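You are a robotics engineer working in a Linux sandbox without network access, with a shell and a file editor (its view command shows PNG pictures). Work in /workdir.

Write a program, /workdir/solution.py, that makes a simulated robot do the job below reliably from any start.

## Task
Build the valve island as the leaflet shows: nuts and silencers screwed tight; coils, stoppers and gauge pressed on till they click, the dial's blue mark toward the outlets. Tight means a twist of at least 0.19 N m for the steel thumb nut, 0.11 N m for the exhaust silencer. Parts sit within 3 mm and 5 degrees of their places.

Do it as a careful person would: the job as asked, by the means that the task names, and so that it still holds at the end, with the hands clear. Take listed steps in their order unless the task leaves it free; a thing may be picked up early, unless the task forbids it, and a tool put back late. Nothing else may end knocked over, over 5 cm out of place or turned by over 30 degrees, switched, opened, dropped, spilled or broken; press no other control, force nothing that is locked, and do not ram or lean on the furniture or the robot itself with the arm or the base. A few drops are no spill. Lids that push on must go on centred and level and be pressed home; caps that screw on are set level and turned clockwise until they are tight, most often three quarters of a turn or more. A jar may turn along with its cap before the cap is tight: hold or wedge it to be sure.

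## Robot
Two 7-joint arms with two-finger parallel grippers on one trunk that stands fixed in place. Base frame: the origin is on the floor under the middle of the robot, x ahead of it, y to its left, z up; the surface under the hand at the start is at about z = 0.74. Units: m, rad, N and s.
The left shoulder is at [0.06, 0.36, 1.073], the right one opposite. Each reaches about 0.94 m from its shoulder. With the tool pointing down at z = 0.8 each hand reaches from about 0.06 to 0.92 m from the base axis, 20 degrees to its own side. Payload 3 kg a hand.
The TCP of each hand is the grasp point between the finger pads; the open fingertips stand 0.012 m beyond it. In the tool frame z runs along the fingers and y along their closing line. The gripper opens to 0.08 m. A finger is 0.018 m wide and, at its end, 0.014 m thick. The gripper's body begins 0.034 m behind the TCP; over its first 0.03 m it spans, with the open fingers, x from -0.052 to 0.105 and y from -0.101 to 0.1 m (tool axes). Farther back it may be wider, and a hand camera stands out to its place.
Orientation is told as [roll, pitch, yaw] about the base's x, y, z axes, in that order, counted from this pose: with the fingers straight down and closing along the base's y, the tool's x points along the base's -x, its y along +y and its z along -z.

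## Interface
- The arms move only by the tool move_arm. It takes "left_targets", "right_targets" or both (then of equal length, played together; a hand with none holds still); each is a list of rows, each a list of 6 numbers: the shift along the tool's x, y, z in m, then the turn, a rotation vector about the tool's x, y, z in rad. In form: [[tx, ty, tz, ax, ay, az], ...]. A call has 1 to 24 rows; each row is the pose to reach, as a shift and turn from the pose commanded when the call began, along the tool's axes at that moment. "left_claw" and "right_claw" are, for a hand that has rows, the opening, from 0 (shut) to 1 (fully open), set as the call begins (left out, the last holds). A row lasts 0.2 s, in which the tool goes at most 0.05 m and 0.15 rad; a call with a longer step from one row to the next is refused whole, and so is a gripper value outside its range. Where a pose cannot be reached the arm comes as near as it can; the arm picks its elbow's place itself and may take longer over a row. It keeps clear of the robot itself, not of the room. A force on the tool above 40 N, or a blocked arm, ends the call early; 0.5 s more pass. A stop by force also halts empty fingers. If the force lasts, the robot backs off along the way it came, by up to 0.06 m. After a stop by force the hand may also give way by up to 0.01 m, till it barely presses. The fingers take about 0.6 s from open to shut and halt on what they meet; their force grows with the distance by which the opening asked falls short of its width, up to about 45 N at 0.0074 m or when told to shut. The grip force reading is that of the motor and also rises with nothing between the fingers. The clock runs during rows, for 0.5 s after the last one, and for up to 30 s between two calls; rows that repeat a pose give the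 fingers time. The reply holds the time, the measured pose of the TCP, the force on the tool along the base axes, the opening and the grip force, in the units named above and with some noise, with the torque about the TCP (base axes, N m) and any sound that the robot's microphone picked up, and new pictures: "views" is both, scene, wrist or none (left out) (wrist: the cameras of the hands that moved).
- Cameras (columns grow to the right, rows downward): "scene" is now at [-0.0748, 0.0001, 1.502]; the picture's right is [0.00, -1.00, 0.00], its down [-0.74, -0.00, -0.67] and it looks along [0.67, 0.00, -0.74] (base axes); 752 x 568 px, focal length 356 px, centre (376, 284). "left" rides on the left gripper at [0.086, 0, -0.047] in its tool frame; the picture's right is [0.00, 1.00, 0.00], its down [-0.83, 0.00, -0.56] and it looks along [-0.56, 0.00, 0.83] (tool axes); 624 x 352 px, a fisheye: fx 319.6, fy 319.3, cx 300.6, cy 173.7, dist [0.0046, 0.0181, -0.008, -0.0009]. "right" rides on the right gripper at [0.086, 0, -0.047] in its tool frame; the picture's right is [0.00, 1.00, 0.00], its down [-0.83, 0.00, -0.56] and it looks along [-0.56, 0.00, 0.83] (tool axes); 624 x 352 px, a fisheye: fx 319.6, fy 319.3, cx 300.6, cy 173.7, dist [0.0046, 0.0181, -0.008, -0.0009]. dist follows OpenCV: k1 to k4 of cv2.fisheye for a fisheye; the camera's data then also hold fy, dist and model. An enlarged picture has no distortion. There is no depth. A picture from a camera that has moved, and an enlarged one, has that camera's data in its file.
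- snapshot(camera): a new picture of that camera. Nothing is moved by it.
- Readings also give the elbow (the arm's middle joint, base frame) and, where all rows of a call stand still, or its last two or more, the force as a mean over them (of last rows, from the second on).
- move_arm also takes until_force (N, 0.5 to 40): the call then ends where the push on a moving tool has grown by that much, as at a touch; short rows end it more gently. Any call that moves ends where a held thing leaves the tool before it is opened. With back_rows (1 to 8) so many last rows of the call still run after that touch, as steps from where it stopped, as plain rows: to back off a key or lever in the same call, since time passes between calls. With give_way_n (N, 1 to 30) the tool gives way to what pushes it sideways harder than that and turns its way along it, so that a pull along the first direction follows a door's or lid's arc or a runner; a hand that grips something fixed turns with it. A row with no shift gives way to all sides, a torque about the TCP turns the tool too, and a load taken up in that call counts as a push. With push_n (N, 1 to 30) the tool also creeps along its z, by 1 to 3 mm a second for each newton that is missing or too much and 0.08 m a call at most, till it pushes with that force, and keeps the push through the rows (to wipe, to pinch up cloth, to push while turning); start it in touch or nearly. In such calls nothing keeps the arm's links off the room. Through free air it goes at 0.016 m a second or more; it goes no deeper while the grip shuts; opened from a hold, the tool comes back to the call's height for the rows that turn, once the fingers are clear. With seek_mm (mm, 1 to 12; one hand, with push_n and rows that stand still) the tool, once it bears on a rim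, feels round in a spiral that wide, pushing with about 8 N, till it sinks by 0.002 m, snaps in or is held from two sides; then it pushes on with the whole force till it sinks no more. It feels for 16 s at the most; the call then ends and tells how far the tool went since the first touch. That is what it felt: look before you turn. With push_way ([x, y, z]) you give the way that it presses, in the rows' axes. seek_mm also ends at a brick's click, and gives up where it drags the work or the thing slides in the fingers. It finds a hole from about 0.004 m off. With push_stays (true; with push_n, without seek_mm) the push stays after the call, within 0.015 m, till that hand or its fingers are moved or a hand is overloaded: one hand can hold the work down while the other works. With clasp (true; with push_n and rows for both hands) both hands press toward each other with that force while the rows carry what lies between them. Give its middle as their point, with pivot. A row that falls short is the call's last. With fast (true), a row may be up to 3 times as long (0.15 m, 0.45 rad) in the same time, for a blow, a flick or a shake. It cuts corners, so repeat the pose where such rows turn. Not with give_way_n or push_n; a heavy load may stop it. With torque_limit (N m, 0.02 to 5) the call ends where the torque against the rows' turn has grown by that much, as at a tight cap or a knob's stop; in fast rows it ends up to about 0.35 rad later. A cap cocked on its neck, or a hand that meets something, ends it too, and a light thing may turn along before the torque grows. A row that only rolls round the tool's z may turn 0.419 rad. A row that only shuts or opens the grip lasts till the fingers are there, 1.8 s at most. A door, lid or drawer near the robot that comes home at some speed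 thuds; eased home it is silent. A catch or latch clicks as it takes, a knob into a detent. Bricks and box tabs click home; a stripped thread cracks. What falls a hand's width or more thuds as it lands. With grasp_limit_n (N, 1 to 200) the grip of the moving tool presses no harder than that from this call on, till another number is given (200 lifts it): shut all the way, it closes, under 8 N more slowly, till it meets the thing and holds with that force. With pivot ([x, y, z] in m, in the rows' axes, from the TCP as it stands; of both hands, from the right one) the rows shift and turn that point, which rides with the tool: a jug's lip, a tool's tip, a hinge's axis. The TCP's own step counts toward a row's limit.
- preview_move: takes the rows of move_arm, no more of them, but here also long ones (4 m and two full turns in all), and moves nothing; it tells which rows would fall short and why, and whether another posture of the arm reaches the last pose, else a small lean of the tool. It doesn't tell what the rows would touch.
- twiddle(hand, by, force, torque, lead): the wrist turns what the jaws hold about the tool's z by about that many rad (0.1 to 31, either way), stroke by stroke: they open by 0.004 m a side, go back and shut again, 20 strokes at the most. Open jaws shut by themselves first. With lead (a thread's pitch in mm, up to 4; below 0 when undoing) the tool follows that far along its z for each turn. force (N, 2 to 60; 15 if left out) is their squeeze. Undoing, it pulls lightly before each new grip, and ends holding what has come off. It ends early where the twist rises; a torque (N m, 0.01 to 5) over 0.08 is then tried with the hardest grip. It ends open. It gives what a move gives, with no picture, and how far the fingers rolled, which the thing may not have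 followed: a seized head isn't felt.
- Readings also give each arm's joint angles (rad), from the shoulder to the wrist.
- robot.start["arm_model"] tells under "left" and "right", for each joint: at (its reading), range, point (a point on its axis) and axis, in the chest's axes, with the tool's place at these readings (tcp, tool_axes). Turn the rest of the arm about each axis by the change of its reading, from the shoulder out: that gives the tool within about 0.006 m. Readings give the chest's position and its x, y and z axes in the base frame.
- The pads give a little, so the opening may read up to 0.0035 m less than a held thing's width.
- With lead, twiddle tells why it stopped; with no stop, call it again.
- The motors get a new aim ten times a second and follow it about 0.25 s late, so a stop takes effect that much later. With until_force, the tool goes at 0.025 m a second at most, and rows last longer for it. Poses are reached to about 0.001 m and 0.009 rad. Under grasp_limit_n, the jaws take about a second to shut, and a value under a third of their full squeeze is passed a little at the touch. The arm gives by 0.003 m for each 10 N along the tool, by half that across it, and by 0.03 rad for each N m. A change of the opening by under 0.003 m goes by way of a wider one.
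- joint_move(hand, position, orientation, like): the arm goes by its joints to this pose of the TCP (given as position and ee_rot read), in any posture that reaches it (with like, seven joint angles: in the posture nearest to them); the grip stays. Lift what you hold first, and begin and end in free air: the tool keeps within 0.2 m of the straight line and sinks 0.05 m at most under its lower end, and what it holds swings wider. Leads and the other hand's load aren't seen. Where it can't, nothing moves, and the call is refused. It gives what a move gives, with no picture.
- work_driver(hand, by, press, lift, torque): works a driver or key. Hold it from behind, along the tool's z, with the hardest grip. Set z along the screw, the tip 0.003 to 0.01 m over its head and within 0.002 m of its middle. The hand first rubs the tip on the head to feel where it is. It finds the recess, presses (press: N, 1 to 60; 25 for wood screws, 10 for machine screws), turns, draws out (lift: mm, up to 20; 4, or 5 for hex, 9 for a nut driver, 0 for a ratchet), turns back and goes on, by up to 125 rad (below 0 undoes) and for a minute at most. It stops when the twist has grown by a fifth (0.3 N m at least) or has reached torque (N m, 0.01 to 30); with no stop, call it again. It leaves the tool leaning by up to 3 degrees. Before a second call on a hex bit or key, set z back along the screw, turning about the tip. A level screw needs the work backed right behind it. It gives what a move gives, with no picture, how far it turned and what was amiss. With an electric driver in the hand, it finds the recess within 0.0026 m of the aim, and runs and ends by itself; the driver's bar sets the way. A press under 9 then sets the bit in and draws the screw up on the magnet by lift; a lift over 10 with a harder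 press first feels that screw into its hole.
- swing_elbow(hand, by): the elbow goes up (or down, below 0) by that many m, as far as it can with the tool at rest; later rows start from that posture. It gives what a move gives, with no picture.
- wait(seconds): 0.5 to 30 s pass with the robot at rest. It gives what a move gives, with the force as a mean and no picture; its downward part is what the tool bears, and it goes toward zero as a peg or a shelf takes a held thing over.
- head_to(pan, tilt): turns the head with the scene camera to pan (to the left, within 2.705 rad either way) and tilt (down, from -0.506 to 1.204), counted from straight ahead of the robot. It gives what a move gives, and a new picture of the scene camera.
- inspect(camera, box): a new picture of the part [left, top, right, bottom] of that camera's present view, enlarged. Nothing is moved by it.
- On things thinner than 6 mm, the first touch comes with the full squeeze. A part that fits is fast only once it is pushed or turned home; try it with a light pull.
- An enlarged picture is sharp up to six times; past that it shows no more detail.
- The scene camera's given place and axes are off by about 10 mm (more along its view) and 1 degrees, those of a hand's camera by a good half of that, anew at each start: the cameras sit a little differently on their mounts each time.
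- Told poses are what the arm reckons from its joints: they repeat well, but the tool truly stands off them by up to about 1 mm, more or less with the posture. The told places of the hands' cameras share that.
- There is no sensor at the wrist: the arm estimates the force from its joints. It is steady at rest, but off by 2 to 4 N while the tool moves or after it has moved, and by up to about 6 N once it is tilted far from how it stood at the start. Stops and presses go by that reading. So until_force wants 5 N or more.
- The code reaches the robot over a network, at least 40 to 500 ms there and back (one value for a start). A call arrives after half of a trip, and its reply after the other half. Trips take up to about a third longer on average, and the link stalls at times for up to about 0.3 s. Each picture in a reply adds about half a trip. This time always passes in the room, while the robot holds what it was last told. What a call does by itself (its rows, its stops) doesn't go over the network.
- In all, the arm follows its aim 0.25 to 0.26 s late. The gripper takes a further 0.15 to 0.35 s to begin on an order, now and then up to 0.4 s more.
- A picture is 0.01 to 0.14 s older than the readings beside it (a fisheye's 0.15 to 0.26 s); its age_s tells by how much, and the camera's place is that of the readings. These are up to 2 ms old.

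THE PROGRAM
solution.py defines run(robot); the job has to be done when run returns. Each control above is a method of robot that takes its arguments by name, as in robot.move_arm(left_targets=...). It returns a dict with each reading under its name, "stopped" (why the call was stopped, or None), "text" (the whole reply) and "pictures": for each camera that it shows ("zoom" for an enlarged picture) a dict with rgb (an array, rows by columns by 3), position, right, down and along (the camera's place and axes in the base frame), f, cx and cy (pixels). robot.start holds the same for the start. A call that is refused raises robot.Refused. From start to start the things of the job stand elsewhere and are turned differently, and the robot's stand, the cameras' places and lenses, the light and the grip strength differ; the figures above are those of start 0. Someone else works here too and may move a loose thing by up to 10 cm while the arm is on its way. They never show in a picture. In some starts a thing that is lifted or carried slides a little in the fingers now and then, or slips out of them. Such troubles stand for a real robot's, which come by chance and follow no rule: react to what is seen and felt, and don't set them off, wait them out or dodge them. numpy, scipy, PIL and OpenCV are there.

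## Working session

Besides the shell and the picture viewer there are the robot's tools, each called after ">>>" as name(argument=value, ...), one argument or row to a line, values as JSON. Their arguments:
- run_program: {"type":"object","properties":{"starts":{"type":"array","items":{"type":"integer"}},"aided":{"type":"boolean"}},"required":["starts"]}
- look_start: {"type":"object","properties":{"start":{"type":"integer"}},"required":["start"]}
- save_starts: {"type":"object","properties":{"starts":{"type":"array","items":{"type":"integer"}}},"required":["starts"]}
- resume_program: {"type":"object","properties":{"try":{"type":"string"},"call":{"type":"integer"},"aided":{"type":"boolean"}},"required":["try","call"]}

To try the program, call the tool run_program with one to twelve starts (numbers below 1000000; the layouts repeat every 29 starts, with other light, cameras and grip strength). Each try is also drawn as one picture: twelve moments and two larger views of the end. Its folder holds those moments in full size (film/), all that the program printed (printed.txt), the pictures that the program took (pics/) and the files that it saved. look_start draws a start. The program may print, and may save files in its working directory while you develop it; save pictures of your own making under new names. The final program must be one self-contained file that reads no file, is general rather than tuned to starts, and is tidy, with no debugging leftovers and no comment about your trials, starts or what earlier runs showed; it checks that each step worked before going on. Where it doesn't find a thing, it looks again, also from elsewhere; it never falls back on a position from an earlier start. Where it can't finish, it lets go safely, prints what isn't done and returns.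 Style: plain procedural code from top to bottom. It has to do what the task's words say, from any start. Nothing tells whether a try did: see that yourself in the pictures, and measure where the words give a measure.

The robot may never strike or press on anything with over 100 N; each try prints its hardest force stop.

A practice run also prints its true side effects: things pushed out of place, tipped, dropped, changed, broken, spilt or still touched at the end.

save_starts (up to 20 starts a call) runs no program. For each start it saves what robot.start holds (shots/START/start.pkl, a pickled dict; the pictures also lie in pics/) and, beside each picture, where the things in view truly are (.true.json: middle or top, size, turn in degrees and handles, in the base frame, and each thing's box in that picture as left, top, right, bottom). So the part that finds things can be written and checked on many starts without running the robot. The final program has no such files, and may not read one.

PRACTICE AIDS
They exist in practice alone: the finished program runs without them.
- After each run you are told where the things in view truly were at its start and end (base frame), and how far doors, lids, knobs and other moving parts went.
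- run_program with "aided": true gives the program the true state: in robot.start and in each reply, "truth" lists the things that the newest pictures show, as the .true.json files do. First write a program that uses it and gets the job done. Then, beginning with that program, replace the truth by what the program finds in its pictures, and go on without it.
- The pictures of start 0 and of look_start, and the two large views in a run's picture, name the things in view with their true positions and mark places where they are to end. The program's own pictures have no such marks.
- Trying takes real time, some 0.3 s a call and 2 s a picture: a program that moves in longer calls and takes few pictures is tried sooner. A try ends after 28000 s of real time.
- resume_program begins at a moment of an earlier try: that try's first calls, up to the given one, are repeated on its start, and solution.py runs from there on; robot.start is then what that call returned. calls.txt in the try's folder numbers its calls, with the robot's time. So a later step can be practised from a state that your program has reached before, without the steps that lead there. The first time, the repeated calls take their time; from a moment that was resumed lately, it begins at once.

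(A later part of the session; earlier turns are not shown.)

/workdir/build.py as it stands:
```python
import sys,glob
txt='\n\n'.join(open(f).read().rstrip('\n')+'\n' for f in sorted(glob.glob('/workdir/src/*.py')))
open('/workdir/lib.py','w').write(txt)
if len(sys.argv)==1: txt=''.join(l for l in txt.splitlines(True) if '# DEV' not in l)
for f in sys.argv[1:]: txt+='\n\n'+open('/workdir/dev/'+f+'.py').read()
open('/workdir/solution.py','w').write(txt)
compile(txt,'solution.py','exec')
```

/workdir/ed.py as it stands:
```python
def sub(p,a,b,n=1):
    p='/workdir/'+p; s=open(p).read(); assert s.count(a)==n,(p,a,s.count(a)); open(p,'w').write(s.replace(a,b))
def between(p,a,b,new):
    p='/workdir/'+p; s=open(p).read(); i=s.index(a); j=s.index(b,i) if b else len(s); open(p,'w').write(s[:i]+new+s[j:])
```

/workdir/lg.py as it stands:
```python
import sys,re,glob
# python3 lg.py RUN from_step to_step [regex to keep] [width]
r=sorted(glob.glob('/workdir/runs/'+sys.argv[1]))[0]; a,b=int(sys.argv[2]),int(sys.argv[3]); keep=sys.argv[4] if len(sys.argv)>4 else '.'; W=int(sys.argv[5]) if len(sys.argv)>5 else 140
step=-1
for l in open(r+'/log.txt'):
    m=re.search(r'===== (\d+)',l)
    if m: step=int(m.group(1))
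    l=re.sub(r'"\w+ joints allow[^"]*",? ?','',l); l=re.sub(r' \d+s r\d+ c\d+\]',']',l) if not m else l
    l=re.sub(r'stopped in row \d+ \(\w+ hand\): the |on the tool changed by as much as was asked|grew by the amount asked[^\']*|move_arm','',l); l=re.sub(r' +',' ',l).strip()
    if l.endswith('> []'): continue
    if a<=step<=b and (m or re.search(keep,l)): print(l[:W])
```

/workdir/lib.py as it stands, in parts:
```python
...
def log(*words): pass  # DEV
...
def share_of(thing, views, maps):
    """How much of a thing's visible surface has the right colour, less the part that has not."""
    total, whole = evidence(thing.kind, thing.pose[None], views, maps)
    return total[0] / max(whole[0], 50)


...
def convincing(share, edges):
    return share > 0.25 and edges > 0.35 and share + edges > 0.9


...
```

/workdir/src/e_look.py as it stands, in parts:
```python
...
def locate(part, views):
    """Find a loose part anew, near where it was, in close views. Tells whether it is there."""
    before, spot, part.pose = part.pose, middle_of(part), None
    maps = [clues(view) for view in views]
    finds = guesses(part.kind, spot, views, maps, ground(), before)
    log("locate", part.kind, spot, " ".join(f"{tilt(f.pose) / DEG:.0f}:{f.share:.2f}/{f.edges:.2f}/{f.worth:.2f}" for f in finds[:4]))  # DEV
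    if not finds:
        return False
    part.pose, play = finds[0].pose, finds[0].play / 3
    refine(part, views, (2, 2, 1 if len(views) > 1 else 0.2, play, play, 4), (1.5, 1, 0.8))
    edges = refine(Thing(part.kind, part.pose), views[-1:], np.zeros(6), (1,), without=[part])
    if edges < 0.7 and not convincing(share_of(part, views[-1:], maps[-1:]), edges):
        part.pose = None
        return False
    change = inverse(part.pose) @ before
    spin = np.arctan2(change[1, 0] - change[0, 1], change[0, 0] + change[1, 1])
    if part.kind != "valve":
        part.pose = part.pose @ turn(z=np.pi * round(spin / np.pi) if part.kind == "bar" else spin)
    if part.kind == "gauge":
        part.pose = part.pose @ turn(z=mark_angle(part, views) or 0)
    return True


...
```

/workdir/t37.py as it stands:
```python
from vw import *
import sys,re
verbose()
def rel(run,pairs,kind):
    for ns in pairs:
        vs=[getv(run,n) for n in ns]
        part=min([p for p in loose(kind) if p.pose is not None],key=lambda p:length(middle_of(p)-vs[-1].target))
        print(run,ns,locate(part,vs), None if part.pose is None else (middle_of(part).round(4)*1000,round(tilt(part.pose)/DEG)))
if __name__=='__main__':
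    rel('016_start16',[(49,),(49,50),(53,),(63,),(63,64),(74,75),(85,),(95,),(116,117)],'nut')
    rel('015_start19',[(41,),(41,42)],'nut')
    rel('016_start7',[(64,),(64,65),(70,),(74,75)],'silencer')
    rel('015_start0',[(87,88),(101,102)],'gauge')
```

```bash
cd /workdir; cat src/f_plan.py; python3 build.py hooks; time python3 t37.py
```

```text
# ---------------------------------------------------------------- planning grips

# Per part (mm): the stretch of its height that the pads take, its width between the fingers for each turn of
# the hand about it, how far over its seat it first meets something, where it comes to rest there by itself,
# the radius of the ground that it needs to stand on, and the lean (degrees) from which it rights itself.
PARTS = {
    "valve": SimpleNamespace(stretch=(8, 30), widths=(56, 24) * 2, entry=8.5, rest=0, stand=36, slack=8),
    "bar": SimpleNamespace(stretch=(0, 8), widths=(18,) * 2, entry=20, rest=0, stand=120, slack=0),
    "nut": SimpleNamespace(stretch=(13, 25), widths=(25,) * 24, entry=12, rest=7.5, stand=15, slack=12),
    "silencer": SimpleNamespace(stretch=(22, 38), widths=(20.6,) * 24, entry=9, rest=4, stand=11, slack=0),
    "coil": SimpleNamespace(stretch=(6, 24), widths=(24,) * 24, entry=16, rest=0, stand=17, slack=14),
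    "stopper": SimpleNamespace(stretch=(11, 25), widths=(14.8,) * 24, entry=10, rest=0, stand=11, slack=0),
    "gauge": SimpleNamespace(stretch=(19, 35), widths=(40,) * 24, entry=10, rest=0, stand=11, slack=0),
}
VALVE_STEM = SimpleNamespace(stretch=(31, 45), widths=(9,) * 24)
STANDOFF, WIDE, NARROW = 45 * MM, 10 * MM, 6 * MM


@dataclass
class Plan:
    """How a hand takes a part (the tool's pose in the part's frame), and where to: a seat, a spot, or pushed away."""
    hand: str
    grip: np.ndarray
    width: float
    cost: float
    joints: np.ndarray
    end_joints: np.ndarray = None
    seat: np.ndarray = None
    spot: np.ndarray = None
    push: np.ndarray = None


def grips(part, pitches, by_stem=False):
    """Tool poses in a part's frame, as (turns about the part, forms of grip), with their widths and costs."""
    data = VALVE_STEM if by_stem else PARTS[part.kind]
    low, high = np.array(data.stretch) * MM
    asides = (0,) if not any(pitches) else (-11, -9.5, -8, -4, 0, 4, 8, 9.5, 11)
    pitch, height, aside = grid(np.multiply(pitches, DEG), np.arange(low - 8 * MM, high + 10 * MM, 2.2 * MM),
                                np.multiply(asides, MM))
    forms = shift(aside, 0, height) @ turn(y=pitch) @ DOWN
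    axis = moved(inverse(forms), np.outer(np.linspace(low, high, 21), UP))
    between = (abs(axis[..., 0]) < 8.5 * MM) & (abs(axis[..., 2] - 1.7 * MM) < 9 * MM)
    cover = between.mean(1) * max(1, (high - low) / 0.018)
    off_middle = abs((axis[..., 0] * between).sum(1)) / np.maximum(between.sum(1), 1)
    shallow = moved(inverse(forms), shape(part.kind).hull)[..., 2].min(1) > -0.03
    keep = shallow & (cover > (0.45 if any(pitches) else 0.25))
    if by_stem:
        keep &= moved(forms, np.array([[-9, 0, 12], [9, 0, 12]]) * MM)[..., 2].min(1) > low
    forms, cost = forms[keep], (2 * (1 - np.minimum(cover, 1)) + off_middle / 0.008)[keep]
    if part.kind == "bar":
        forms = (shift(x=np.array([0, -0.04, 0.04]))[:, None] @ forms).reshape(-1, 4, 4)
        cost = np.add.outer([0, 1.5, 1.5], cost).ravel()
    yaws = circle(len(data.widths))
    if len(yaws) > 4:
        yaws = yaws + np.arctan2(part.pose[2, 1], part.pose[2, 0])
    poses = shift(y=STEM * MM * by_stem) @ turn(z=yaws)[:, None] @ forms
    widths, cost = np.broadcast_arrays(np.multiply(data.widths, MM)[:, None], cost)
    return poses, widths, cost


def room_cost(poses, widths, slack):
    """Cost of the hand's closeness to the charted things, sideways and below; infinite where it would touch."""
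    cost = np.full(widths.shape, np.inf)
    for width in np.unique(widths):
        points = hand_points(width + slack, width)
        mine = (widths == width) & (poses[..., 2, 2] < -0.4)
        margin = clearance(shift(z=-1.2 * MM) @ poses[mine], points)
        mine[mine] = margin > 0
        cost[mine] = 2 / margin[margin > 0] + 0.8 * (clearance(shift(z=-3.5 * MM) @ poses[mine], points) == 0)
    return cost


def backed_off(poses):
    return poses @ shift(z=-STANDOFF)


def hovering(poses):
    return shift(z=0.06) @ poses


def reach_cost(hand, poses, cost, offset, most=300):
    """Adds, for the cheapest poses, the cost of reaching them and of leaving them both ways.

    Also gives the joints for the offset, which is backed_off or hovering.
    """
    cost = np.where(length(poses[..., :3, 3] - 0.207 * poses[..., :3, 2] - shoulder(hand)) < 0.81, cost, np.inf)
    cost = cost + 4 * np.maximum(-poses[..., 1, 3] * np.sign(shoulder(hand)[1]), 0)
    total, joints = np.full(cost.shape, np.inf), np.zeros(cost.shape + (7,))
    best = np.argsort(cost, axis=None)[:min(most, np.isfinite(cost).sum())]
    if len(best):
        index = np.unravel_index(best, cost.shape)
        found, effort = postures(hand, poses[index])
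        for leaving in sorted((backed_off, hovering), key=lambda way: way is offset):
            joints[index], reached = solve_from(hand, leaving(poses[index]), found)
            effort = np.where(reached & arm_is_clear(hand, joints[index]), effort, np.inf)
        total[index] = cost[index] + effort
    return total, joints


def taking_cost(part, hands, poses, widths, cost):
    """For each hand, the costs and joints of taking a part by these grips."""
    tools = part.pose @ poses
    chart(without=[part])
    cost = cost + room_cost(tools, widths, WIDE) + 3 * abs(tools[..., 2, 1]) + 0.1 * S.random.random(cost.shape)
    costs = {}
    for hand in hands:
        total, joints = reach_cost(hand, tools, cost, backed_off, 600)
        costs[hand] = total + 0.05 * length(joints - S.joints[hand]), joints
    return costs


def plan_fitting(part, seat, hands=HANDS):
    """A hand and a grip that suit both where the part is and its seat, or None."""
    if seat is None or tilt(part.pose) > 40 * DEG:
        return None
    for pitches in [(0,)] if part.kind in SCREWS + ("bar",) else [(0,), (-20, -10, 10, 20)]:
        poses, widths, cost = grips(part, pitches)
        taking = taking_cost(part, hands, poses, widths, cost)
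        tools = S.manifold.pose @ seat @ poses
        room = room_cost(tools, widths, NARROW) + 6 * abs(1 + tools[..., 2, 2]) ** 0.5
        plans = []
        for hand, (first, first_joints) in taking.items():
            second, second_joints = reach_cost(hand, tools, np.where(np.isinf(first).all(0), np.inf, room), hovering)
            second += wrist_cost(hand, second_joints) * (part.kind in SCREWS) / 3
            turned = np.broadcast_to(np.arange(len(poses))[:, None], first.shape)
            if part.kind not in ("valve", "gauge"):
                turned = np.broadcast_to(np.argmin(second, 0), first.shape)
            total = first + np.take_along_axis(second, turned, 0)
            i, form = np.unravel_index(np.argmin(total), total.shape)
            j = turned[i, form]
            plans.append(Plan(hand, poses[i, form], widths[i, form], total[i, form], first_joints[i, form],
                              second_joints[j, form], seat=seat @ poses[j, form] @ inverse(poses[i, form])))
        best = min(plans, key=lambda plan: plan.cost)
        if np.isfinite(best.cost):
            return best
    return None


def free_spots(part, radius, hand):
    """Places with flat ground for this radius, and costs for crowding and for distance from a hand's shoulder."""
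    chart(without=[part])
    spots = np.c_[bench_middle() + S.random.uniform([-0.27, -0.45], [0.12, 0.45], (20000, 2)), np.zeros(20000)]
    spots[:, 2] = S.heights[map_cell(spots)]

    def rises(radii):
        distance, angle = grid(radii, circle(20))
        ring = np.c_[distance * np.cos(angle), distance * np.sin(angle), 0 * angle]
        return S.heights[map_cell(spots[:, None] + ring)] - spots[:, 2:]

    spots = spots[(abs(rises(radius * np.array([0.3, 0.6, 1]))) < 0.02 * MM).all(1) & (spots[:, 2] < TABLE + 0.03)]
    crowding = 12 * (rises(radius + np.array([0.008, 0.02, 0.035, 0.05, 0.08])) > 9 * MM).mean(1)
    distance = length((spots - shoulder(hand))[:, :2])
    return spots, crowding + 20 * np.maximum(abs(distance - 0.53) - 0.1, 0)


def plan_spot(part, seat, hand, poses, widths, cost, first_joints):
    """A free spot where a hand can set the part down, upright if it can, from one of these grips; or None.

    A part that rights itself may be let go a few degrees short of how it is to rest.
    """
    next_hand = nearest_hand((S.manifold.pose if seat is None else S.manifold.pose @ seat)[:3, 3])
    model, data, count = shape(part.kind), PARTS[part.kind], 8000
    lying = model.radius + 0.008
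    for rest, slack, radius in ((0, data.slack, data.stand * MM), (90, 28, lying), (180, 0, lying)):
        spots, spot_cost = free_spots(part, radius, next_hand)
        if not len(spots):
            continue
        weights = np.exp(-spot_cost / 2) * np.where(spots[:, 2] > TABLE + MM, 4, 1)
        where = S.random.choice(len(spots), count, p=weights / weights.sum())
        spots, spot_cost, which = spots[where], spot_cost[where], S.random.integers(0, len(poses), count)
        short = slack * S.random.choice([0, 0, 0.25, 0.5, 0.75, 1], count)
        leans = turn(y=(rest + short) * S.random.choice([-DEG, DEG], count))
        level_fingers = turn(z=np.arctan2(poses[which, 0, 1], poses[which, 1, 1]))
        targets = turn(z=S.random.uniform(0, 2 * np.pi, count)) @ leans @ level_fingers @ shift(*-model.middle)
        targets = frame(spots - np.outer(moved(targets, model.hull)[..., 2].min(1), UP)) @ targets
        tools = targets @ poses[which]
        head_outward = (targets[:, :3, 2] * unit((spots - shoulder(next_hand)) * [1, 1, 0])).sum(1)
        total = cost[which] + spot_cost + head_outward + 1.5 * (1 + tools[:, 2, 2]) + short / 4
        total += (spots[:, 2] > TABLE + MM) * (-1.5 if rest else 0.3)
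        above_table = moved(tools, hand_points(0.03, 0.03)[::4])[..., 2].min(1) > TABLE + 1.5 * MM
        hopeful = np.argsort(np.where(above_table, total, np.inf))[:min(2500, above_table.sum())]
        total = total[hopeful] + room_cost(tools[hopeful], widths[which[hopeful]], WIDE)
        total, joints = reach_cost(hand, tools[hopeful], total, hovering, 400)
        if np.isfinite(total).any():
            best = np.argmin(total)
            k = hopeful[best]
            return Plan(hand, poses[which[k]], widths[which[k]], total[best] + rest ** 2 / 900,
                        first_joints[which[k]], joints[best], spot=targets[k])
    return None


def plan_staging(part, seat, hands=HANDS):
    """A way to move a part to a better place, or to turn it toward upright, or None."""
    lean = 5 * round(tilt(part.pose) / DEG / 5)
    pitches = np.arange(-180, 180, 5)
    pitches = pitches[abs(abs(pitches) - lean) <= (15 if part.kind == "bar" else 60)]
    plans = []
    for by_stem in (False, True)[:1 + (part.kind == "valve")]:
        poses, widths, cost = grips(part, pitches, by_stem)
        if lean > 40:
            level = abs((part.pose @ poses[:, 0])[:, 2, 1]) < 0.3
            poses, widths, cost = poses[level], widths[level], cost[level]
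        else:
            coarse = np.argsort(cost[0] + 4 * S.random.random(poses.shape[1]))[:300]
            poses, widths, cost = poses[:, coarse], widths[:, coarse], cost[:, coarse]
        for hand, (total, joints) in taking_cost(part, hands, poses, widths, cost + 2 * by_stem).items():
            able = np.isfinite(total)
            if able.any():
                plans.append(plan_spot(part, seat, hand, poses[able], widths[able], total[able], joints[able]))
    return min(filter(None, plans), key=lambda plan: plan.cost, default=None)


def plan_push(part, seat, hands=HANDS):
    """A way to push a part toward open ground with the shut fingertips, or None."""
    chart(without=[part])
    hull = moved(part.pose, shape(part.kind).hull)
    middle, floor, count = middle_of(part), hull[:, 2].min(), 20000
    ahead, aside, _ = turn(z=S.random.uniform(0, 2 * np.pi, count))[:, :3, :3].transpose(2, 0, 1)
    tools = turn(*S.random.normal(0, 0.3, (2, count))) @ turn(z=S.random.uniform(0, 2 * np.pi, count)) @ DOWN
    tips = moved(tools, box_points((-9, 9), (-15, 15), (-5, 12), 30))
    run_up = ((middle - hull[::5]) @ ahead.T).max(0) + (tips * ahead[:, None]).sum(2).max(1) + 3 * MM
    offside = S.random.uniform(-0.8, 0.8, count) * ((hull[::5] - middle) @ aside.T).max(0)
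    tools[:, :3, 3] = middle - run_up[:, None] * ahead + offside[:, None] * aside
    tools[:, 2, 3] = floor + 5 * MM - tips[..., 2].min(1)
    pushes = S.random.uniform(0.02, 0.07, (count, 1)) * ahead
    ring = middle + 0.04 * turn(z=circle(24))[:, :3, 0]
    crowding = (S.heights[map_cell(ring + pushes[:, None])] > floor + 9 * MM).mean(1)
    cost = abs(offside) / 0.02 + 3 * (1 + tools[:, 2, 2]) + 8 * crowding - 30 * length(pushes)
    for share in np.linspace(0, 1, 8):
        able = np.isfinite(cost)
        cost[able] += room_cost(frame(share * pushes[able]) @ tools[able], np.zeros(able.sum()), 0) / 8
        able = np.isfinite(cost)
        cost[able] += 3 * (S.heights[map_cell(hull[::5] + share * pushes[able, None])] > hull[::5, 2] + 2 * MM).mean(1)
    plans = []
    for hand in hands:
        total, joints = reach_cost(hand, tools, cost, backed_off)
        total, _ = reach_cost(hand, frame(pushes) @ tools, total, backed_off)
        best = np.argmin(total)
        if np.isfinite(total[best]):
            plans.append(Plan(hand, inverse(part.pose) @ tools[best], 0, total[best], joints[best], push=pushes[best]))
    return min(plans, key=lambda plan: plan.cost, default=None)


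def plan_turning(part, seat):
    """A hand and a grip that leave much room for turning a screw that stands in its seat."""
    poses, widths, cost = grips(part, (0,))
    chart(without=[part])
    room = room_cost(S.manifold.pose @ seat @ poses, widths, NARROW)
    cost = cost + room + 4 * np.isinf(room).mean(0) + sum(np.isinf(np.roll(room, k, 0)) for k in range(-4, 5)) / 4
    plans = []
    for hand in HANDS:
        total, joints = reach_cost(hand, part.pose @ poses, cost, backed_off)
        total += 0.1 * length(joints - S.joints[hand]) + wrist_cost(hand, joints)
        best = np.unravel_index(np.argmin(total), total.shape)
        plans.append(Plan(hand, poses[best], widths[best], total[best], joints[best]))
    if np.isinf([plan.cost for plan in plans]).all():
        raise Trouble(f"no hand finds room to turn the {part.kind}")
    return min(plans, key=lambda plan: plan.cost)


def plan_move(part, seat, hand):
    """A plan to fit a part in the seat or, if that cannot be done, to move it; with this hand if possible."""
    for planner in (plan_fitting, plan_staging, plan_push):
        if plan := planner(part, seat, [hand]) or planner(part, seat, [other_hand(hand)]):
            return plan
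    raise Trouble(f"no hand finds room to take the {part.kind}")


def shut_in(part):
    """Whether the island, once built up to this part's turn, would leave no room to take it."""
    last = max(k for k, (kind, _) in enumerate(SEATS) if kind == part.kind)
    things = S.things
    S.things = things + [Thing(kind, shift(z=5 * MM) @ S.manifold.pose @ seat) for kind, seat in SEATS[:last]]
    plan = plan_fitting(part, SEATS[last][1]) or plan_staging(part, None)
    S.things = things
    return plan is None
locate nut [ 0.86 -0.26  0.75] 180:0.99/0.60/1.56 0:0.92/0.47/1.51 17:0.96/0.49/1.46 180:0.90/0.32/1.25
016_start16 (49,) True (array([ 869.2, -257.7,  752.5]), 180)
locate nut [ 0.87 -0.26  0.75] 180:0.84/0.58/1.54 0:0.54/0.27/1.03 0:0.53/0.25/1.02 75:0.57/0.28/0.93
016_start16 (49, 50) True (array([ 869.4, -258.9,  752.3]), 180)
locate nut [ 0.66 -0.31  0.76] 67:0.86/0.45/1.45 0:0.60/0.38/1.35 35:0.70/0.36/1.29 180:0.64/0.41/1.24
016_start16 (53,) True (array([ 659.9, -318.9,  761.2]), 66)
locate nut [ 0.66 -0.31  0.76] 78:0.88/0.69/1.70 70:0.91/0.50/1.50 28:0.55/0.44/1.13 0:0.42/0.47/1.12
016_start16 (63,) True (array([ 662.3, -315.3,  759.9]), 78)
locate nut [ 0.66 -0.32  0.76] 77:0.69/0.61/1.60 78:0.51/0.22/1.22 77:0.31/0.19/0.74 180:0.30/0.22/0.73
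016_start16 (63, 64) False None
locate nut [ 0.66 -0.32  0.76] 78:0.63/0.62/1.64 77:0.63/0.48/1.44 13:0.23/0.22/0.62 180:0.16/0.27/0.57
016_start16 (74, 75) False None
locate nut [ 0.66 -0.31  0.76] 92:0.82/0.45/1.45 0:0.56/0.41/1.29 180:0.68/0.37/1.26 34:0.65/0.31/1.20
016_start16 (85,) True (array([ 663.2, -316.5,  760.6]), 91)
locate nut [ 0.66 -0.31  0.76] 71:0.85/0.53/1.53 0:0.40/0.46/1.11 44:0.59/0.19/0.99 180:0.37/0.43/0.90
016_start16 (95,) True (array([ 660.1, -315.7,  760.8]), 72)
locate nut [ 0.66 -0.32  0.76] 72:0.62/0.51/1.51 87:0.56/0.42/1.12 42:0.39/0.19/0.82 180:0.37/0.25/0.75
016_start16 (116, 117) True (array([ 660.7, -316.7,  758.8]), 73)
locate nut [ 0.53 -0.23  0.75] 0:1.00/1.00/2.09 0:1.00/1.00/2.07 14:0.98/0.61/1.61 180:1.00/0.58/1.51
015_start19 (41,) True (array([ 526.1, -231.9,  752.4]), 0)
locate nut [ 0.53 -0.23  0.75] 65:0.26/0.15/1.15 180:0.14/0.21/0.97 18:0.08/0.19/0.63 0:-0.02/0.27/0.31
015_start19 (41, 42) False None
locate silencer [ 0.37 -0.12  0.78] 0:0.56/0.69/1.52 0:0.54/0.52/1.36 90:0.44/0.22/1.22 33:0.46/0.28/1.18
016_start7 (64,) True (array([ 370.4, -117.9,  785.5]), 0)
locate silencer [ 0.37 -0.12  0.78] 0:0.67/0.74/1.74 0:0.59/0.59/1.48 103:0.57/0.25/1.25 35:0.51/0.33/1.14
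016_start7 (64, 65) True (array([ 370.5, -117.8,  780.4]), 0)
locate silencer [ 0.37 -0.12  0.78] 0:0.55/0.66/1.53 0:0.55/0.61/1.51 0:0.55/0.57/1.45 20:0.53/0.28/1.23
016_start7 (70,) True (array([ 370.2, -117.3,  785.5]), 0)
locate silencer [ 0.47 -0.26  0.75] 92:0.74/0.57/1.57 92:0.72/0.55/1.53 68:0.43/0.21/0.74 180:0.10/0.15/0.23
016_start7 (74, 75) True (array([ 464.8, -261.2,  750.3]), 91)
locate gauge [ 0.84 -0.19  0.76] 90:0.61/0.84/1.86 90:0.58/0.83/1.73 71:0.40/0.17/0.87 92:-0.52/0.11/-0.71
015_start0 (87, 88) True (array([ 841.3, -192. ,  759.1]), 90)
locate gauge [ 0.48 -0.01  0.76] 91:0.27/0.85/1.85 91:0.22/0.84/1.68 53:0.11/0.12/0.59 93:-0.83/0.21/-2.85
015_start0 (101, 102) True (array([479.6,  -8.1, 760.6]), 91)
real	0m32.123s
user	0m37.238s
sys	0m0.751s
```

```bash
cd /workdir; cat > /tmp/e1.py <<'EOF'
from ed import *
sub('src/e_look.py','''    if edges < 0.7 and not convincing(share_of(part, views[-1:], maps[-1:]), edges):
        part.pose = None
        return False
''','''    share = share_of(part, views[-1:], maps[-1:])
    log("  last view", round(share, 2), round(edges, 2))  # DEV
    if edges < 0.7 and not convincing(share, edges):
        part.pose = None
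        return False
''')
EOF
PYTHONPATH=. python3 /tmp/e1.py; python3 build.py hooks; cat > /tmp/t.py <<'EOF'
from t37 import *
rel('016_start16',[(63,64),(74,75),(116,117),(85,86),(95,96)],'nut')
rel('015_start19',[(41,42)],'nut')
EOF
PYTHONPATH=. python3 /tmp/t.py; python3 vw.py 016_start16 "[63,64,74,75,116,117]" 3 480 raw
```

```text
Traceback (most recent call last):
  File "/tmp/t.py", line 1, in <module>
    from t37 import *
  File "/workdir/t37.py", line 1, in <module>
    from vw import *
  File "/workdir/vw.py", line 2, in <module>
    from lib import *
  File "/workdir/lib.py", line 14, in <module>
    import cv2
ModuleNotFoundError: No module named 'cv2'
```

View /workdir/v/m.png

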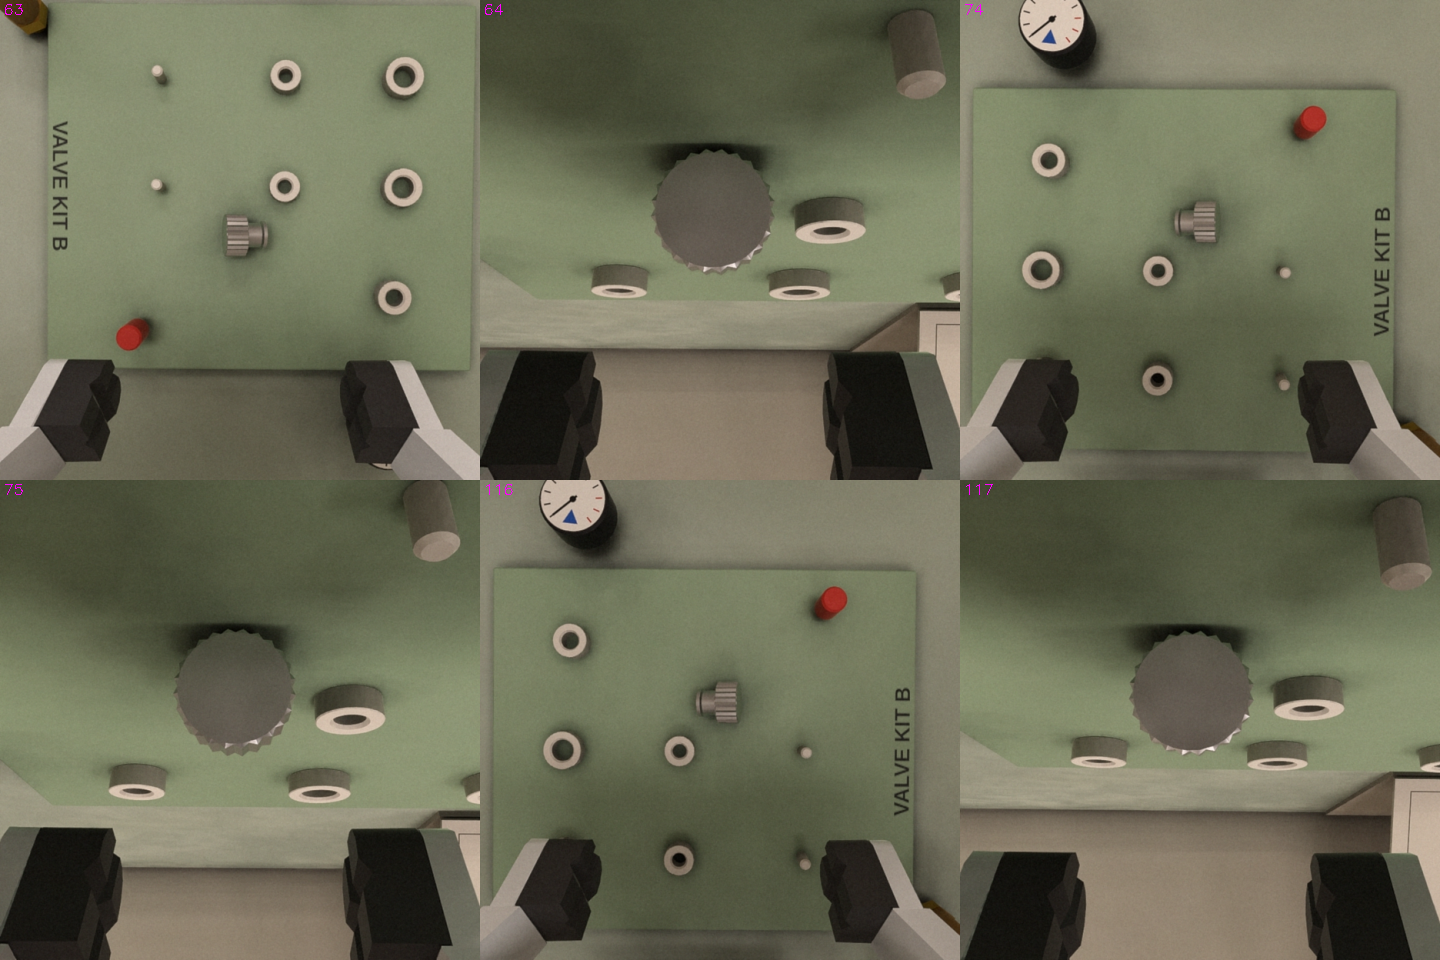

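```bash
cd /workdir; cp /tmp/t.py t38.py; python3 t38.py
```

```text
locate nut [ 0.66 -0.32  0.76] 77:0.69/0.61/1.60 78:0.51/0.22/1.22 77:0.31/0.19/0.74 180:0.30/0.22/0.73
  last view 0.31 0.44
016_start16 (63, 64) False None
locate nut [ 0.66 -0.32  0.76] 78:0.63/0.62/1.64 77:0.63/0.48/1.44 13:0.23/0.22/0.62 180:0.16/0.27/0.57
  last view 0.3 0.51
016_start16 (74, 75) False None
locate nut [ 0.66 -0.32  0.76] 72:0.62/0.51/1.51 87:0.56/0.42/1.12 42:0.39/0.19/0.82 180:0.37/0.25/0.75
  last view 0.37 0.73
016_start16 (116, 117) True (array([ 660.7, -316.7,  758.8]), 73)Traceback (most recent call last):
  File "/workdir/t38.py", line 2, in <module>
    rel('016_start16',[(63,64),(74,75),(116,117),(85,86),(95,96)],'nut')
    ~~~^^^^^^^^^^^^^^^^^^^^^^^^^^^^^^^^^^^^^^^^^^^^^^^^^^^^^^^^^^^^^^^^^
  File "/workdir/t37.py", line 7, in rel
    part=min([p for p in loose(kind) if p.pose is not None],key=lambda p:length(middle_of(p)-vs[-1].target))
ValueError: min() iterable argument is empty
```

```bash
cd /workdir; cat > e1.py <<'EOF'
from ed import *
sub('src/e_look.py','''    if edges < 0.7 and not convincing(share, edges):
''','''    borne_out = convincing(finds[0].share, finds[0].edges) and share > 0.15 and edges > 0.3
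    if not (borne_out or edges > 0.7 or convincing(share, edges)):
''')
EOF
python3 e1.py; rm e1.py; python3 build.py hooks; cat > t38.py <<'EOF'
from t37 import *
rel('016_start16',[(63,64),(74,75)],'nut')
rel('015_start19',[(41,42)],'nut')
EOF
python3 t38.py; cp -r src /tmp/src_017
```

```text
locate nut [ 0.66 -0.32  0.76] 77:0.69/0.61/1.60 78:0.51/0.22/1.22 77:0.31/0.19/0.74 180:0.30/0.22/0.73
  last view 0.31 0.44
016_start16 (63, 64) True (array([ 662.3, -315.4,  758.8]), 77)
locate nut [ 0.66 -0.32  0.76] 78:0.63/0.62/1.64 77:0.63/0.48/1.44 13:0.23/0.22/0.62 180:0.16/0.27/0.57
  last view 0.3 0.51
016_start16 (74, 75) True (array([ 661. , -315.9,  759.5]), 78)
locate nut [ 0.53 -0.23  0.75] 65:0.26/0.15/1.15 180:0.14/0.21/0.97 18:0.08/0.19/0.63 0:-0.02/0.27/0.31
  last view -0.93 0.0
015_start19 (41, 42) False None
```

>>> run_program(
  starts=[16,7,3,4,5,9],
)

```text
start 16: the program ran to its end; ended at 1470 s after 650 calls; force stops 0; side effects: none; picture: runs/017_start16/film.png
truly, at the start (base frame, m): valve manifold middle [0.677, 0.0, 0.778], turned -90.0 degrees; solenoid valve middle [0.728, 0.317, 0.771], turned 69.0 degrees; solenoid valve middle [0.533, 0.202, 0.771], turned 47.0 degrees; solenoid valve middle [0.563, 0.075, 0.763], turned -147.0 degrees; solenoid valve middle [0.734, 0.252, 0.771], turned 9.0 degrees; clamp bar middle [0.543, 0.343, 0.752], turned -144.0 degrees; valve coil middle [0.834, 0.467, 0.752], turned -133.0 degrees; valve coil middle [0.794, 0.137, 0.752], turned -165.0 degrees; valve coil middle [0.783, 0.075, 0.752], turned -51.0 degrees; valve coil middle [0.789, -0.035, 0.752], turned -89.0 degrees; steel thumb nut middle [0.869, -0.259, 0.752], turned 44.0 degrees; exhaust silencer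 middle [0.555, -0.001, 0.76], turned 138.0 degrees; blanking stopper middle [0.552, -0.117, 0.753], turned 58.0 degrees; steel thumb nut middle [0.561, -0.282, 0.76], turned -169.0 degrees; exhaust silencer middle [0.522, -0.175, 0.76], turned 113.0 degrees; blanking stopper middle [0.595, -0.376, 0.761], turned -84.0 degrees
truly, at the end (base frame, m): valve manifold middle [0.674, 0.001, 0.778], turned -92.0 degrees; solenoid valve middle [0.706, 0.02, 0.789], turned -92.0 degrees; solenoid valve middle [0.704, -0.02, 0.789], turned -92.0 degrees; solenoid valve middle [0.707, 0.06, 0.789], turned -91.0 degrees; solenoid valve middle [0.704, -0.06, 0.789], turned -92.0 degrees; clamp bar middle [0.692, 0.001, 0.8], turned 88.0 degrees; valve coil middle [0.72, 0.02, 0.809], turned 44.0 degrees; valve coil middle [0.718, -0.061, 0.809], turned 90.0 degrees; valve coil middle [0.721, 0.06, 0.809], turned -52.0 degrees; valve coil middle [0.718, -0.02, 0.809], turned 69.0 degrees; steel thumb nut middle [0.688, -0.101, 0.816], turned -155.0 degrees; exhaust silencer middle [0.642, 0.097, 0.777], turned 90.0 degrees; blanking stopper middle [0.638, -0.046, 0.769], turned -113.0 degrees; steel thumb nut middle [0.695, 0.103, 0.816], turned -129.0 degrees; exhaust silencer middle [0.636, -0.092, 0.777], turned 139.0 degrees; blanking stopper middle [0.641, 0.05, 0.769], turned -124.0 degrees
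The valve island is built.

start 7: the program ran to its end; ended at 1400 s after 670 calls; force stops 2, the hardest at 40 N; side effects: none; picture: runs/017_start7/film.png
truly, at the start (base frame, m): valve manifold middle [0.47, -0.092, 0.778], turned -4.0 degrees; solenoid valve middle [0.625, 0.258, 0.771], turned -28.0 degrees; solenoid valve middle [0.829, 0.22, 0.768], turned 140.0 degrees; solenoid valve middle [0.728, 0.287, 0.771], turned -59.0 degrees; solenoid valve middle [0.688, -0.065, 0.763], turned -114.0 degrees; clamp bar middle [0.873, 0.368, 0.744], turned -6.0 degrees; valve coil middle [0.553, 0.237, 0.76], turned -9.0 degrees; valve coil middle [0.788, 0.027, 0.752], turned 29.0 degrees; valve coil middle [0.534, 0.09, 0.76], turned 129.0 degrees; valve coil middle [0.487, 0.034, 0.752], turned 61.0 degrees; steel thumb nut middle [0.787, -0.132, 0.752], turned -26.0 degrees; exhaust silencer middle [0.467, -0.262, 0.751], turned 12.0 degrees; blanking stopper middle [0.773, -0.204, 0.753], turned -7.0 degrees; steel thumb nut middle [0.593, -0.439, 0.76], turned 85.0 degrees; exhaust silencer middle [0.695, -0.232, 0.76], turned -48.0 degrees; blanking stopper middle [0.723, -0.188, 0.753], turned 100.0 degrees
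truly, at the end (base frame, m): valve manifold middle [0.466, -0.092, 0.778], turned -5.0 degrees; solenoid valve middle [0.449, -0.059, 0.789], turned -5.0 degrees; solenoid valve middle [0.529, -0.067, 0.789], turned -5.0 degrees; solenoid valve middle [0.489, -0.063, 0.789], turned -5.0 degrees; solenoid valve middle [0.41, -0.055, 0.789], turned -5.0 degrees; clamp bar middle [0.468, -0.074, 0.8], turned -5.0 degrees; valve coil middle [0.451, -0.045, 0.809], turned 79.0 degrees; valve coil middle [0.53, -0.053, 0.809], turned -42.0 degrees; valve coil middle [0.411, -0.041, 0.809], turned 93.0 degrees; valve coil middle [0.49, -0.049, 0.809], turned 175.0 degrees; steel thumb nut middle [0.569, -0.084, 0.816], turned 168.0 degrees; exhaust silencer middle [0.557, -0.135, 0.777], turned 7.0 degrees; blanking stopper middle [0.51, -0.131, 0.769], turned 73.0 degrees; steel thumb nut middle [0.366, -0.065, 0.816], turned 44.0 degrees; exhaust silencer middle [0.368, -0.117, 0.777], turned -163.0 degrees; blanking stopper middle [0.415, -0.122, 0.769], turned 95.0 degrees
Trouble: the valve has left the fingers.
Trouble: the nut has left the fingers.
Trouble: the nut is not where it was seen before.
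The valve island is built.

start 3: the program ran to its end; ended at 1723 s after 713 calls; force stops 0; side effects: none; picture: runs/017_start3/film.png
truly, at the start (base frame, m): valve manifold middle [0.502, 0.102, 0.778], turned -106.0 degrees; solenoid valve middle [0.855, 0.567, 0.763], turned -17.0 degrees; solenoid valve middle [0.683, 0.42, 0.771], turned -158.0 degrees; solenoid valve middle [0.741, 0.056, 0.763], turned 141.0 degrees; solenoid valve middle [0.844, 0.394, 0.763], turned 117.0 degrees; clamp bar middle [0.561, 0.451, 0.752], turned -109.0 degrees; valve coil middle [0.648, 0.104, 0.752], turned 36.0 degrees; valve coil middle [0.673, 0.246, 0.752], turned -176.0 degrees; valve coil middle [0.74, 0.324, 0.76], turned -155.0 degrees; valve coil middle [0.664, 0.506, 0.76], turned -127.0 degrees; steel thumb nut middle [0.638, -0.101, 0.76], turned 156.0 degrees; exhaust silencer middle [0.702, -0.055, 0.76], turned 0.0 degrees; blanking stopper middle [0.726, -0.1, 0.761], turned -53.0 degrees; steel thumb nut middle [0.661, -0.254, 0.76], turned 16.0 degrees; exhaust silencer middle [0.902, -0.188, 0.76], turned -164.0 degrees; blanking stopper middle [0.553, -0.182, 0.761], turned 158.0 degrees
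truly, at the end (base frame, m): valve manifold middle [0.5, 0.103, 0.778], turned -106.0 degrees; solenoid valve middle [0.513, 0.036, 0.789], turned -106.0 degrees; solenoid valve middle [0.535, 0.113, 0.789], turned -106.0 degrees; solenoid valve middle [0.547, 0.152, 0.789], turned -105.0 degrees; solenoid valve middle [0.524, 0.075, 0.789], turned -106.0 degrees; clamp bar middle [0.517, 0.097, 0.8], turned -106.0 degrees; valve coil middle [0.549, 0.109, 0.809], turned 104.0 degrees; valve coil middle [0.527, 0.033, 0.809], turned 164.0 degrees; valve coil middle [0.56, 0.148, 0.809], turned 118.0 degrees; valve coil middle [0.538, 0.071, 0.809], turned -152.0 degrees; steel thumb nut middle [0.545, 0.196, 0.817], turned 155.0 degrees; exhaust silencer middle [0.493, 0.204, 0.777], turned -67.0 degrees; blanking stopper middle [0.453, 0.066, 0.769], turned -2.0 degrees; steel thumb nut middle [0.488, 0.0, 0.816], turned 3.0 degrees; exhaust silencer middle [0.44, 0.021, 0.777], turned -20.0 degrees; blanking stopper middle [0.48, 0.159, 0.769], turned 47.0 degrees
Trouble: the left arm was stopped in a change of posture (stopped (left hand): the held thing left the tool; the commanded pose is now the measured one).
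Trouble: the valve has left the fingers.
Trouble: the silencer has left the fingers.
Trouble: the gauge has left the fingers.
The valve island is built.

start 4: the program ran to its end; ended at 1459 s after 607 calls; force stops 0; side effects: none; picture: runs/017_start4/film.png
truly, at the start (base frame, m): valve manifold middle [0.615, 0.005, 0.778], turned 8.0 degrees; solenoid valve middle [0.525, 0.337, 0.77], turned 105.0 degrees; solenoid valve middle [0.532, 0.47, 0.763], turned -4.0 degrees; solenoid valve middle [0.622, 0.3, 0.771], turned -14.0 degrees; solenoid valve middle [0.517, 0.169, 0.768], turned 145.0 degrees; clamp bar middle [0.716, 0.128, 0.744], turned -174.0 degrees; valve coil middle [0.703, 0.263, 0.76], turned 108.0 degrees; valve coil middle [0.772, 0.476, 0.752], turned 8.0 degrees; valve coil middle [0.855, 0.355, 0.752], turned -64.0 degrees; valve coil middle [0.617, 0.388, 0.76], turned -134.0 degrees; steel thumb nut middle [0.576, -0.166, 0.76], turned 86.0 degrees; exhaust silencer middle [0.797, -0.182, 0.768], turned -132.0 degrees; blanking stopper middle [0.796, -0.069, 0.753], turned -67.0 degrees; steel thumb nut middle [0.618, -0.327, 0.76], turned 81.0 degrees; exhaust silencer middle [0.542, -0.227, 0.768], turned 113.0 degrees; blanking stopper middle [0.687, -0.398, 0.761], turned 55.0 degrees
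truly, at the end (base frame, m): valve manifold middle [0.616, 0.006, 0.778], turned 8.0 degrees; solenoid valve middle [0.671, 0.045, 0.789], turned 8.0 degrees; solenoid valve middle [0.592, 0.035, 0.789], turned 8.0 degrees; solenoid valve middle [0.552, 0.029, 0.789], turned 8.0 degrees; solenoid valve middle [0.631, 0.04, 0.789], turned 8.0 degrees; clamp bar middle [0.614, 0.024, 0.8], turned 8.0 degrees; valve coil middle [0.55, 0.043, 0.809], turned 43.0 degrees; valve coil middle [0.59, 0.049, 0.809], turned 60.0 degrees; valve coil middle [0.669, 0.059, 0.809], turned -164.0 degrees; valve coil middle [0.629, 0.054, 0.809], turned 178.0 degrees; steel thumb nut middle [0.714, 0.037, 0.816], turned -115.0 degrees; exhaust silencer middle [0.714, -0.015, 0.777], turned -48.0 degrees; blanking stopper middle [0.668, -0.022, 0.769], turned -1.0 degrees; steel thumb nut middle [0.512, 0.01, 0.816], turned 41.0 degrees; exhaust silencer middle [0.526, -0.041, 0.777], turned 179.0 degrees; blanking stopper middle [0.573, -0.035, 0.769], turned -154.0 degrees
Trouble: the nut has left the fingers.
The valve island is built.

start 5: the program ran to its end; ended at 1238 s after 613 calls; force stops 0; side effects: none; picture: runs/017_start5/film.png
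truly, at the start (base frame, m): valve manifold middle [0.468, 0.087, 0.778], turned 160.0 degrees; solenoid valve middle [0.789, 0.513, 0.763], turned -100.0 degrees; solenoid valve middle [0.561, 0.552, 0.763], turned -21.0 degrees; solenoid valve middle [0.427, 0.305, 0.763], turned -135.0 degrees; solenoid valve middle [0.788, 0.416, 0.771], turned 135.0 degrees; clamp bar middle [0.578, 0.333, 0.752], turned -106.0 degrees; valve coil middle [0.676, 0.302, 0.76], turned 19.0 degrees; valve coil middle [0.683, 0.589, 0.752], turned 36.0 degrees; valve coil middle [0.778, 0.113, 0.752], turned -120.0 degrees; valve coil middle [0.685, 0.411, 0.76], turned -61.0 degrees; steel thumb nut middle [0.767, 0.171, 0.752], turned 49.0 degrees; exhaust silencer middle [0.743, -0.15, 0.768], turned -136.0 degrees; blanking stopper middle [0.62, -0.356, 0.747], turned 173.0 degrees; steel thumb nut middle [0.77, 0.03, 0.752], turned -73.0 degrees; exhaust silencer middle [0.826, -0.219, 0.76], turned -93.0 degrees; blanking stopper middle [0.811, 0.027, 0.753], turned 76.0 degrees
truly, at the end (base frame, m): valve manifold middle [0.466, 0.088, 0.778], turned 159.0 degrees; solenoid valve middle [0.474, 0.051, 0.789], turned 160.0 degrees; solenoid valve middle [0.511, 0.038, 0.789], turned 159.0 degrees; solenoid valve middle [0.4, 0.08, 0.789], turned 159.0 degrees; solenoid valve middle [0.437, 0.066, 0.789], turned 159.0 degrees; clamp bar middle [0.46, 0.071, 0.8], turned -21.0 degrees; valve coil middle [0.432, 0.053, 0.809], turned -128.0 degrees; valve coil middle [0.506, 0.025, 0.809], turned 13.0 degrees; valve coil middle [0.395, 0.067, 0.809], turned -108.0 degrees; valve coil middle [0.469, 0.038, 0.809], turned -86.0 degrees; steel thumb nut middle [0.556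, 0.035, 0.816], turned 120.0 degrees; exhaust silencer middle [0.568, 0.086, 0.777], turned -131.0 degrees; blanking stopper middle [0.434, 0.137, 0.769], turned 99.0 degrees; steel thumb nut middle [0.365, 0.108, 0.816], turned -120.0 degrees; exhaust silencer middle [0.39, 0.154, 0.777], turned -128.0 degrees; blanking stopper middle [0.524, 0.103, 0.769], turned 1.0 degrees
The valve island is built.

start 9: the program ran to its end; ended at 1385 s after 599 calls; force stops 0; side effects: none; picture: runs/017_start9/film.png
truly, at the start (base frame, m): valve manifold middle [0.56, 0.022, 0.778], turned -172.0 degrees; solenoid valve middle [0.781, 0.435, 0.771], turned 47.0 degrees; solenoid valve middle [0.591, 0.169, 0.763], turned -65.0 degrees; solenoid valve middle [0.83, 0.262, 0.771], turned 118.0 degrees; solenoid valve middle [0.741, 0.056, 0.763], turned -26.0 degrees; clamp bar middle [0.491, 0.361, 0.744], turned 75.0 degrees; valve coil middle [0.807, 0.145, 0.752], turned -18.0 degrees; valve coil middle [0.762, 0.273, 0.76], turned 154.0 degrees; valve coil middle [0.59, 0.246, 0.76], turned 146.0 degrees; valve coil middle [0.77, 0.518, 0.752], turned -103.0 degrees; steel thumb nut middle [0.806, 0.022, 0.752], turned 149.0 degrees; exhaust silencer middle [0.594, -0.173, 0.768], turned 10.0 degrees; blanking stopper middle [0.722, -0.084, 0.753], turned -83.0 degrees; steel thumb nut middle [0.623, -0.122, 0.76], turned 43.0 degrees; exhaust silencer middle [0.912, -0.183, 0.76], turned 161.0 degrees; blanking stopper middle [0.751, -0.192, 0.761], turned -131.0 degrees
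truly, at the end (base frame, m): valve manifold middle [0.558, 0.021, 0.778], turned -173.0 degrees; solenoid valve middle [0.581, -0.008, 0.789], turned -173.0 degrees; solenoid valve middle [0.542, -0.013, 0.789], turned -173.0 degrees; solenoid valve middle [0.502, -0.017, 0.789], turned -173.0 degrees; solenoid valve middle [0.621, -0.003, 0.789], turned -173.0 degrees; clamp bar middle [0.559, 0.003, 0.8], turned 7.0 degrees; valve coil middle [0.504, -0.031, 0.809], turned 161.0 degrees; valve coil middle [0.543, -0.027, 0.809], turned -172.0 degrees; valve coil middle [0.623, -0.017, 0.809], turned 146.0 degrees; valve coil middle [0.583, -0.022, 0.809], turned 111.0 degrees; steel thumb nut middle [0.458, -0.009, 0.816], turned 144.0 degrees; exhaust silencer middle [0.648, 0.066, 0.777], turned 50.0 degrees; blanking stopper middle [0.506, 0.05, 0.769], turned -131.0 degrees; steel thumb nut middle [0.661, 0.016, 0.817], turned -30.0 degrees; exhaust silencer middle [0.459, 0.044, 0.777], turned -13.0 degrees; blanking stopper middle [0.601, 0.061, 0.769], turned -7.0 degrees
The valve island is built.
```

```bash
cd /workdir; ls runs/017_start7 runs/017_start7/film; python3 lg.py 017_start7 -1 30 'TROUBLE|force on|40 N|blocked|pop|thud|crack' 260
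```

```text
runs/017_start7:
calls.txt
film
film.png
log.txt
pics
printed.txt
solution.py
state_103.pkl
state_121.pkl
state_137.pkl
state_190.pkl
state_324.pkl
state_33.pkl
state_346.pkl
state_361.pkl
state_439.pkl
state_51.pkl
state_542.pkl
state_560.pkl
state_577.pkl
state_594.pkl
state_612.pkl
state_632.pkl
state_649.pkl
state_87.pkl
vw

runs/017_start7/film:
00_0s.png
01_41s.png
02_110s.png
03_143s.png
04_236s.png
05_334s.png
06_461s.png
07_658s.png
08_904s.png
09_1058s.png
10_1238s.png
11_1400s.png
[33 v15 58s r162 c37] ===== 0 valve [-60. 0. 0.]
[51 v19 119s r256 c44] ===== 1 valve [-20. 0. 0.]
[62 v21] TROUBLE the valve has left the fingers
[87 v29 225s r444 c90] ===== 2 valve [20. 0. 0.]
[103 v33 257s r503 c98] ===== 3 valve [60. 0. 0.]
[121 v37 294s r574 c105] ===== 4 bar [ 0. -14. 30.]
[137 v41 324s r623 c109] ===== 5 nut [-102. -14. 38.]
[153 v44] > ['force on the tool passed its limit at 40 N (the readings are from after the stop); the commanded pose is now the measured one', ([-2.8, -1.2, 0.4], -0.06, 43.4), ([-0.115, -0.698, -0.354, 2.71, -0.251, 1.108, -0.276], [0.405, 0.175, 0.319, 2.639,
[190 v47 443s r820 c115] ===== 6 nut [102. -14. 38.]
[198 v49] TROUBLE the nut has left the fingers
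[232 v58] TROUBLE the nut is not where it was seen before
[324 v76 765s r1323 c182] ===== 7 nut [-102. -14. 38.]
[346 v78 802s r1382 c183] ===== 8 nut [102. -14. 38.]
[361 v80 827s r1417 c185] ===== 9 silencer [-95. -66. -9.]
[435 v85] > ['force on the tool passed its limit at 40 N (the readings are from after the stop); the commanded pose is now the measured one', ([-0.166, -0.679, -0.305, 2.704, -0.209, 1.101, -0.309], [0.311, 0.248, 0.274, 2.714, -0.344, 0.201, -1.578])]
[439 v86 966s r1607 c191] ===== 10 silencer [ 95. -66. -9.]
[542 v95 1162s r1876 c204] ===== 11 coil [-60. 14. 30.]
[560 v99 1197s r1924 c210] ===== 12 coil [-20. 14. 30.]
[577 v103 1226s r1965 c215] ===== 13 coil [20. 14. 30.]
[594 v107 1258s r2009 c220] ===== 14 coil [60. 14. 30.]
[612 v111 1290s r2050 c225] ===== 15 stopper [-48. -66. -10.]
[632 v115 1326s r2097 c230] ===== 16 stopper [ 48. -66. -10.]
[649 v119 1358s r2139 c235] ===== 17 gauge [ 0. -66. -10.]
```

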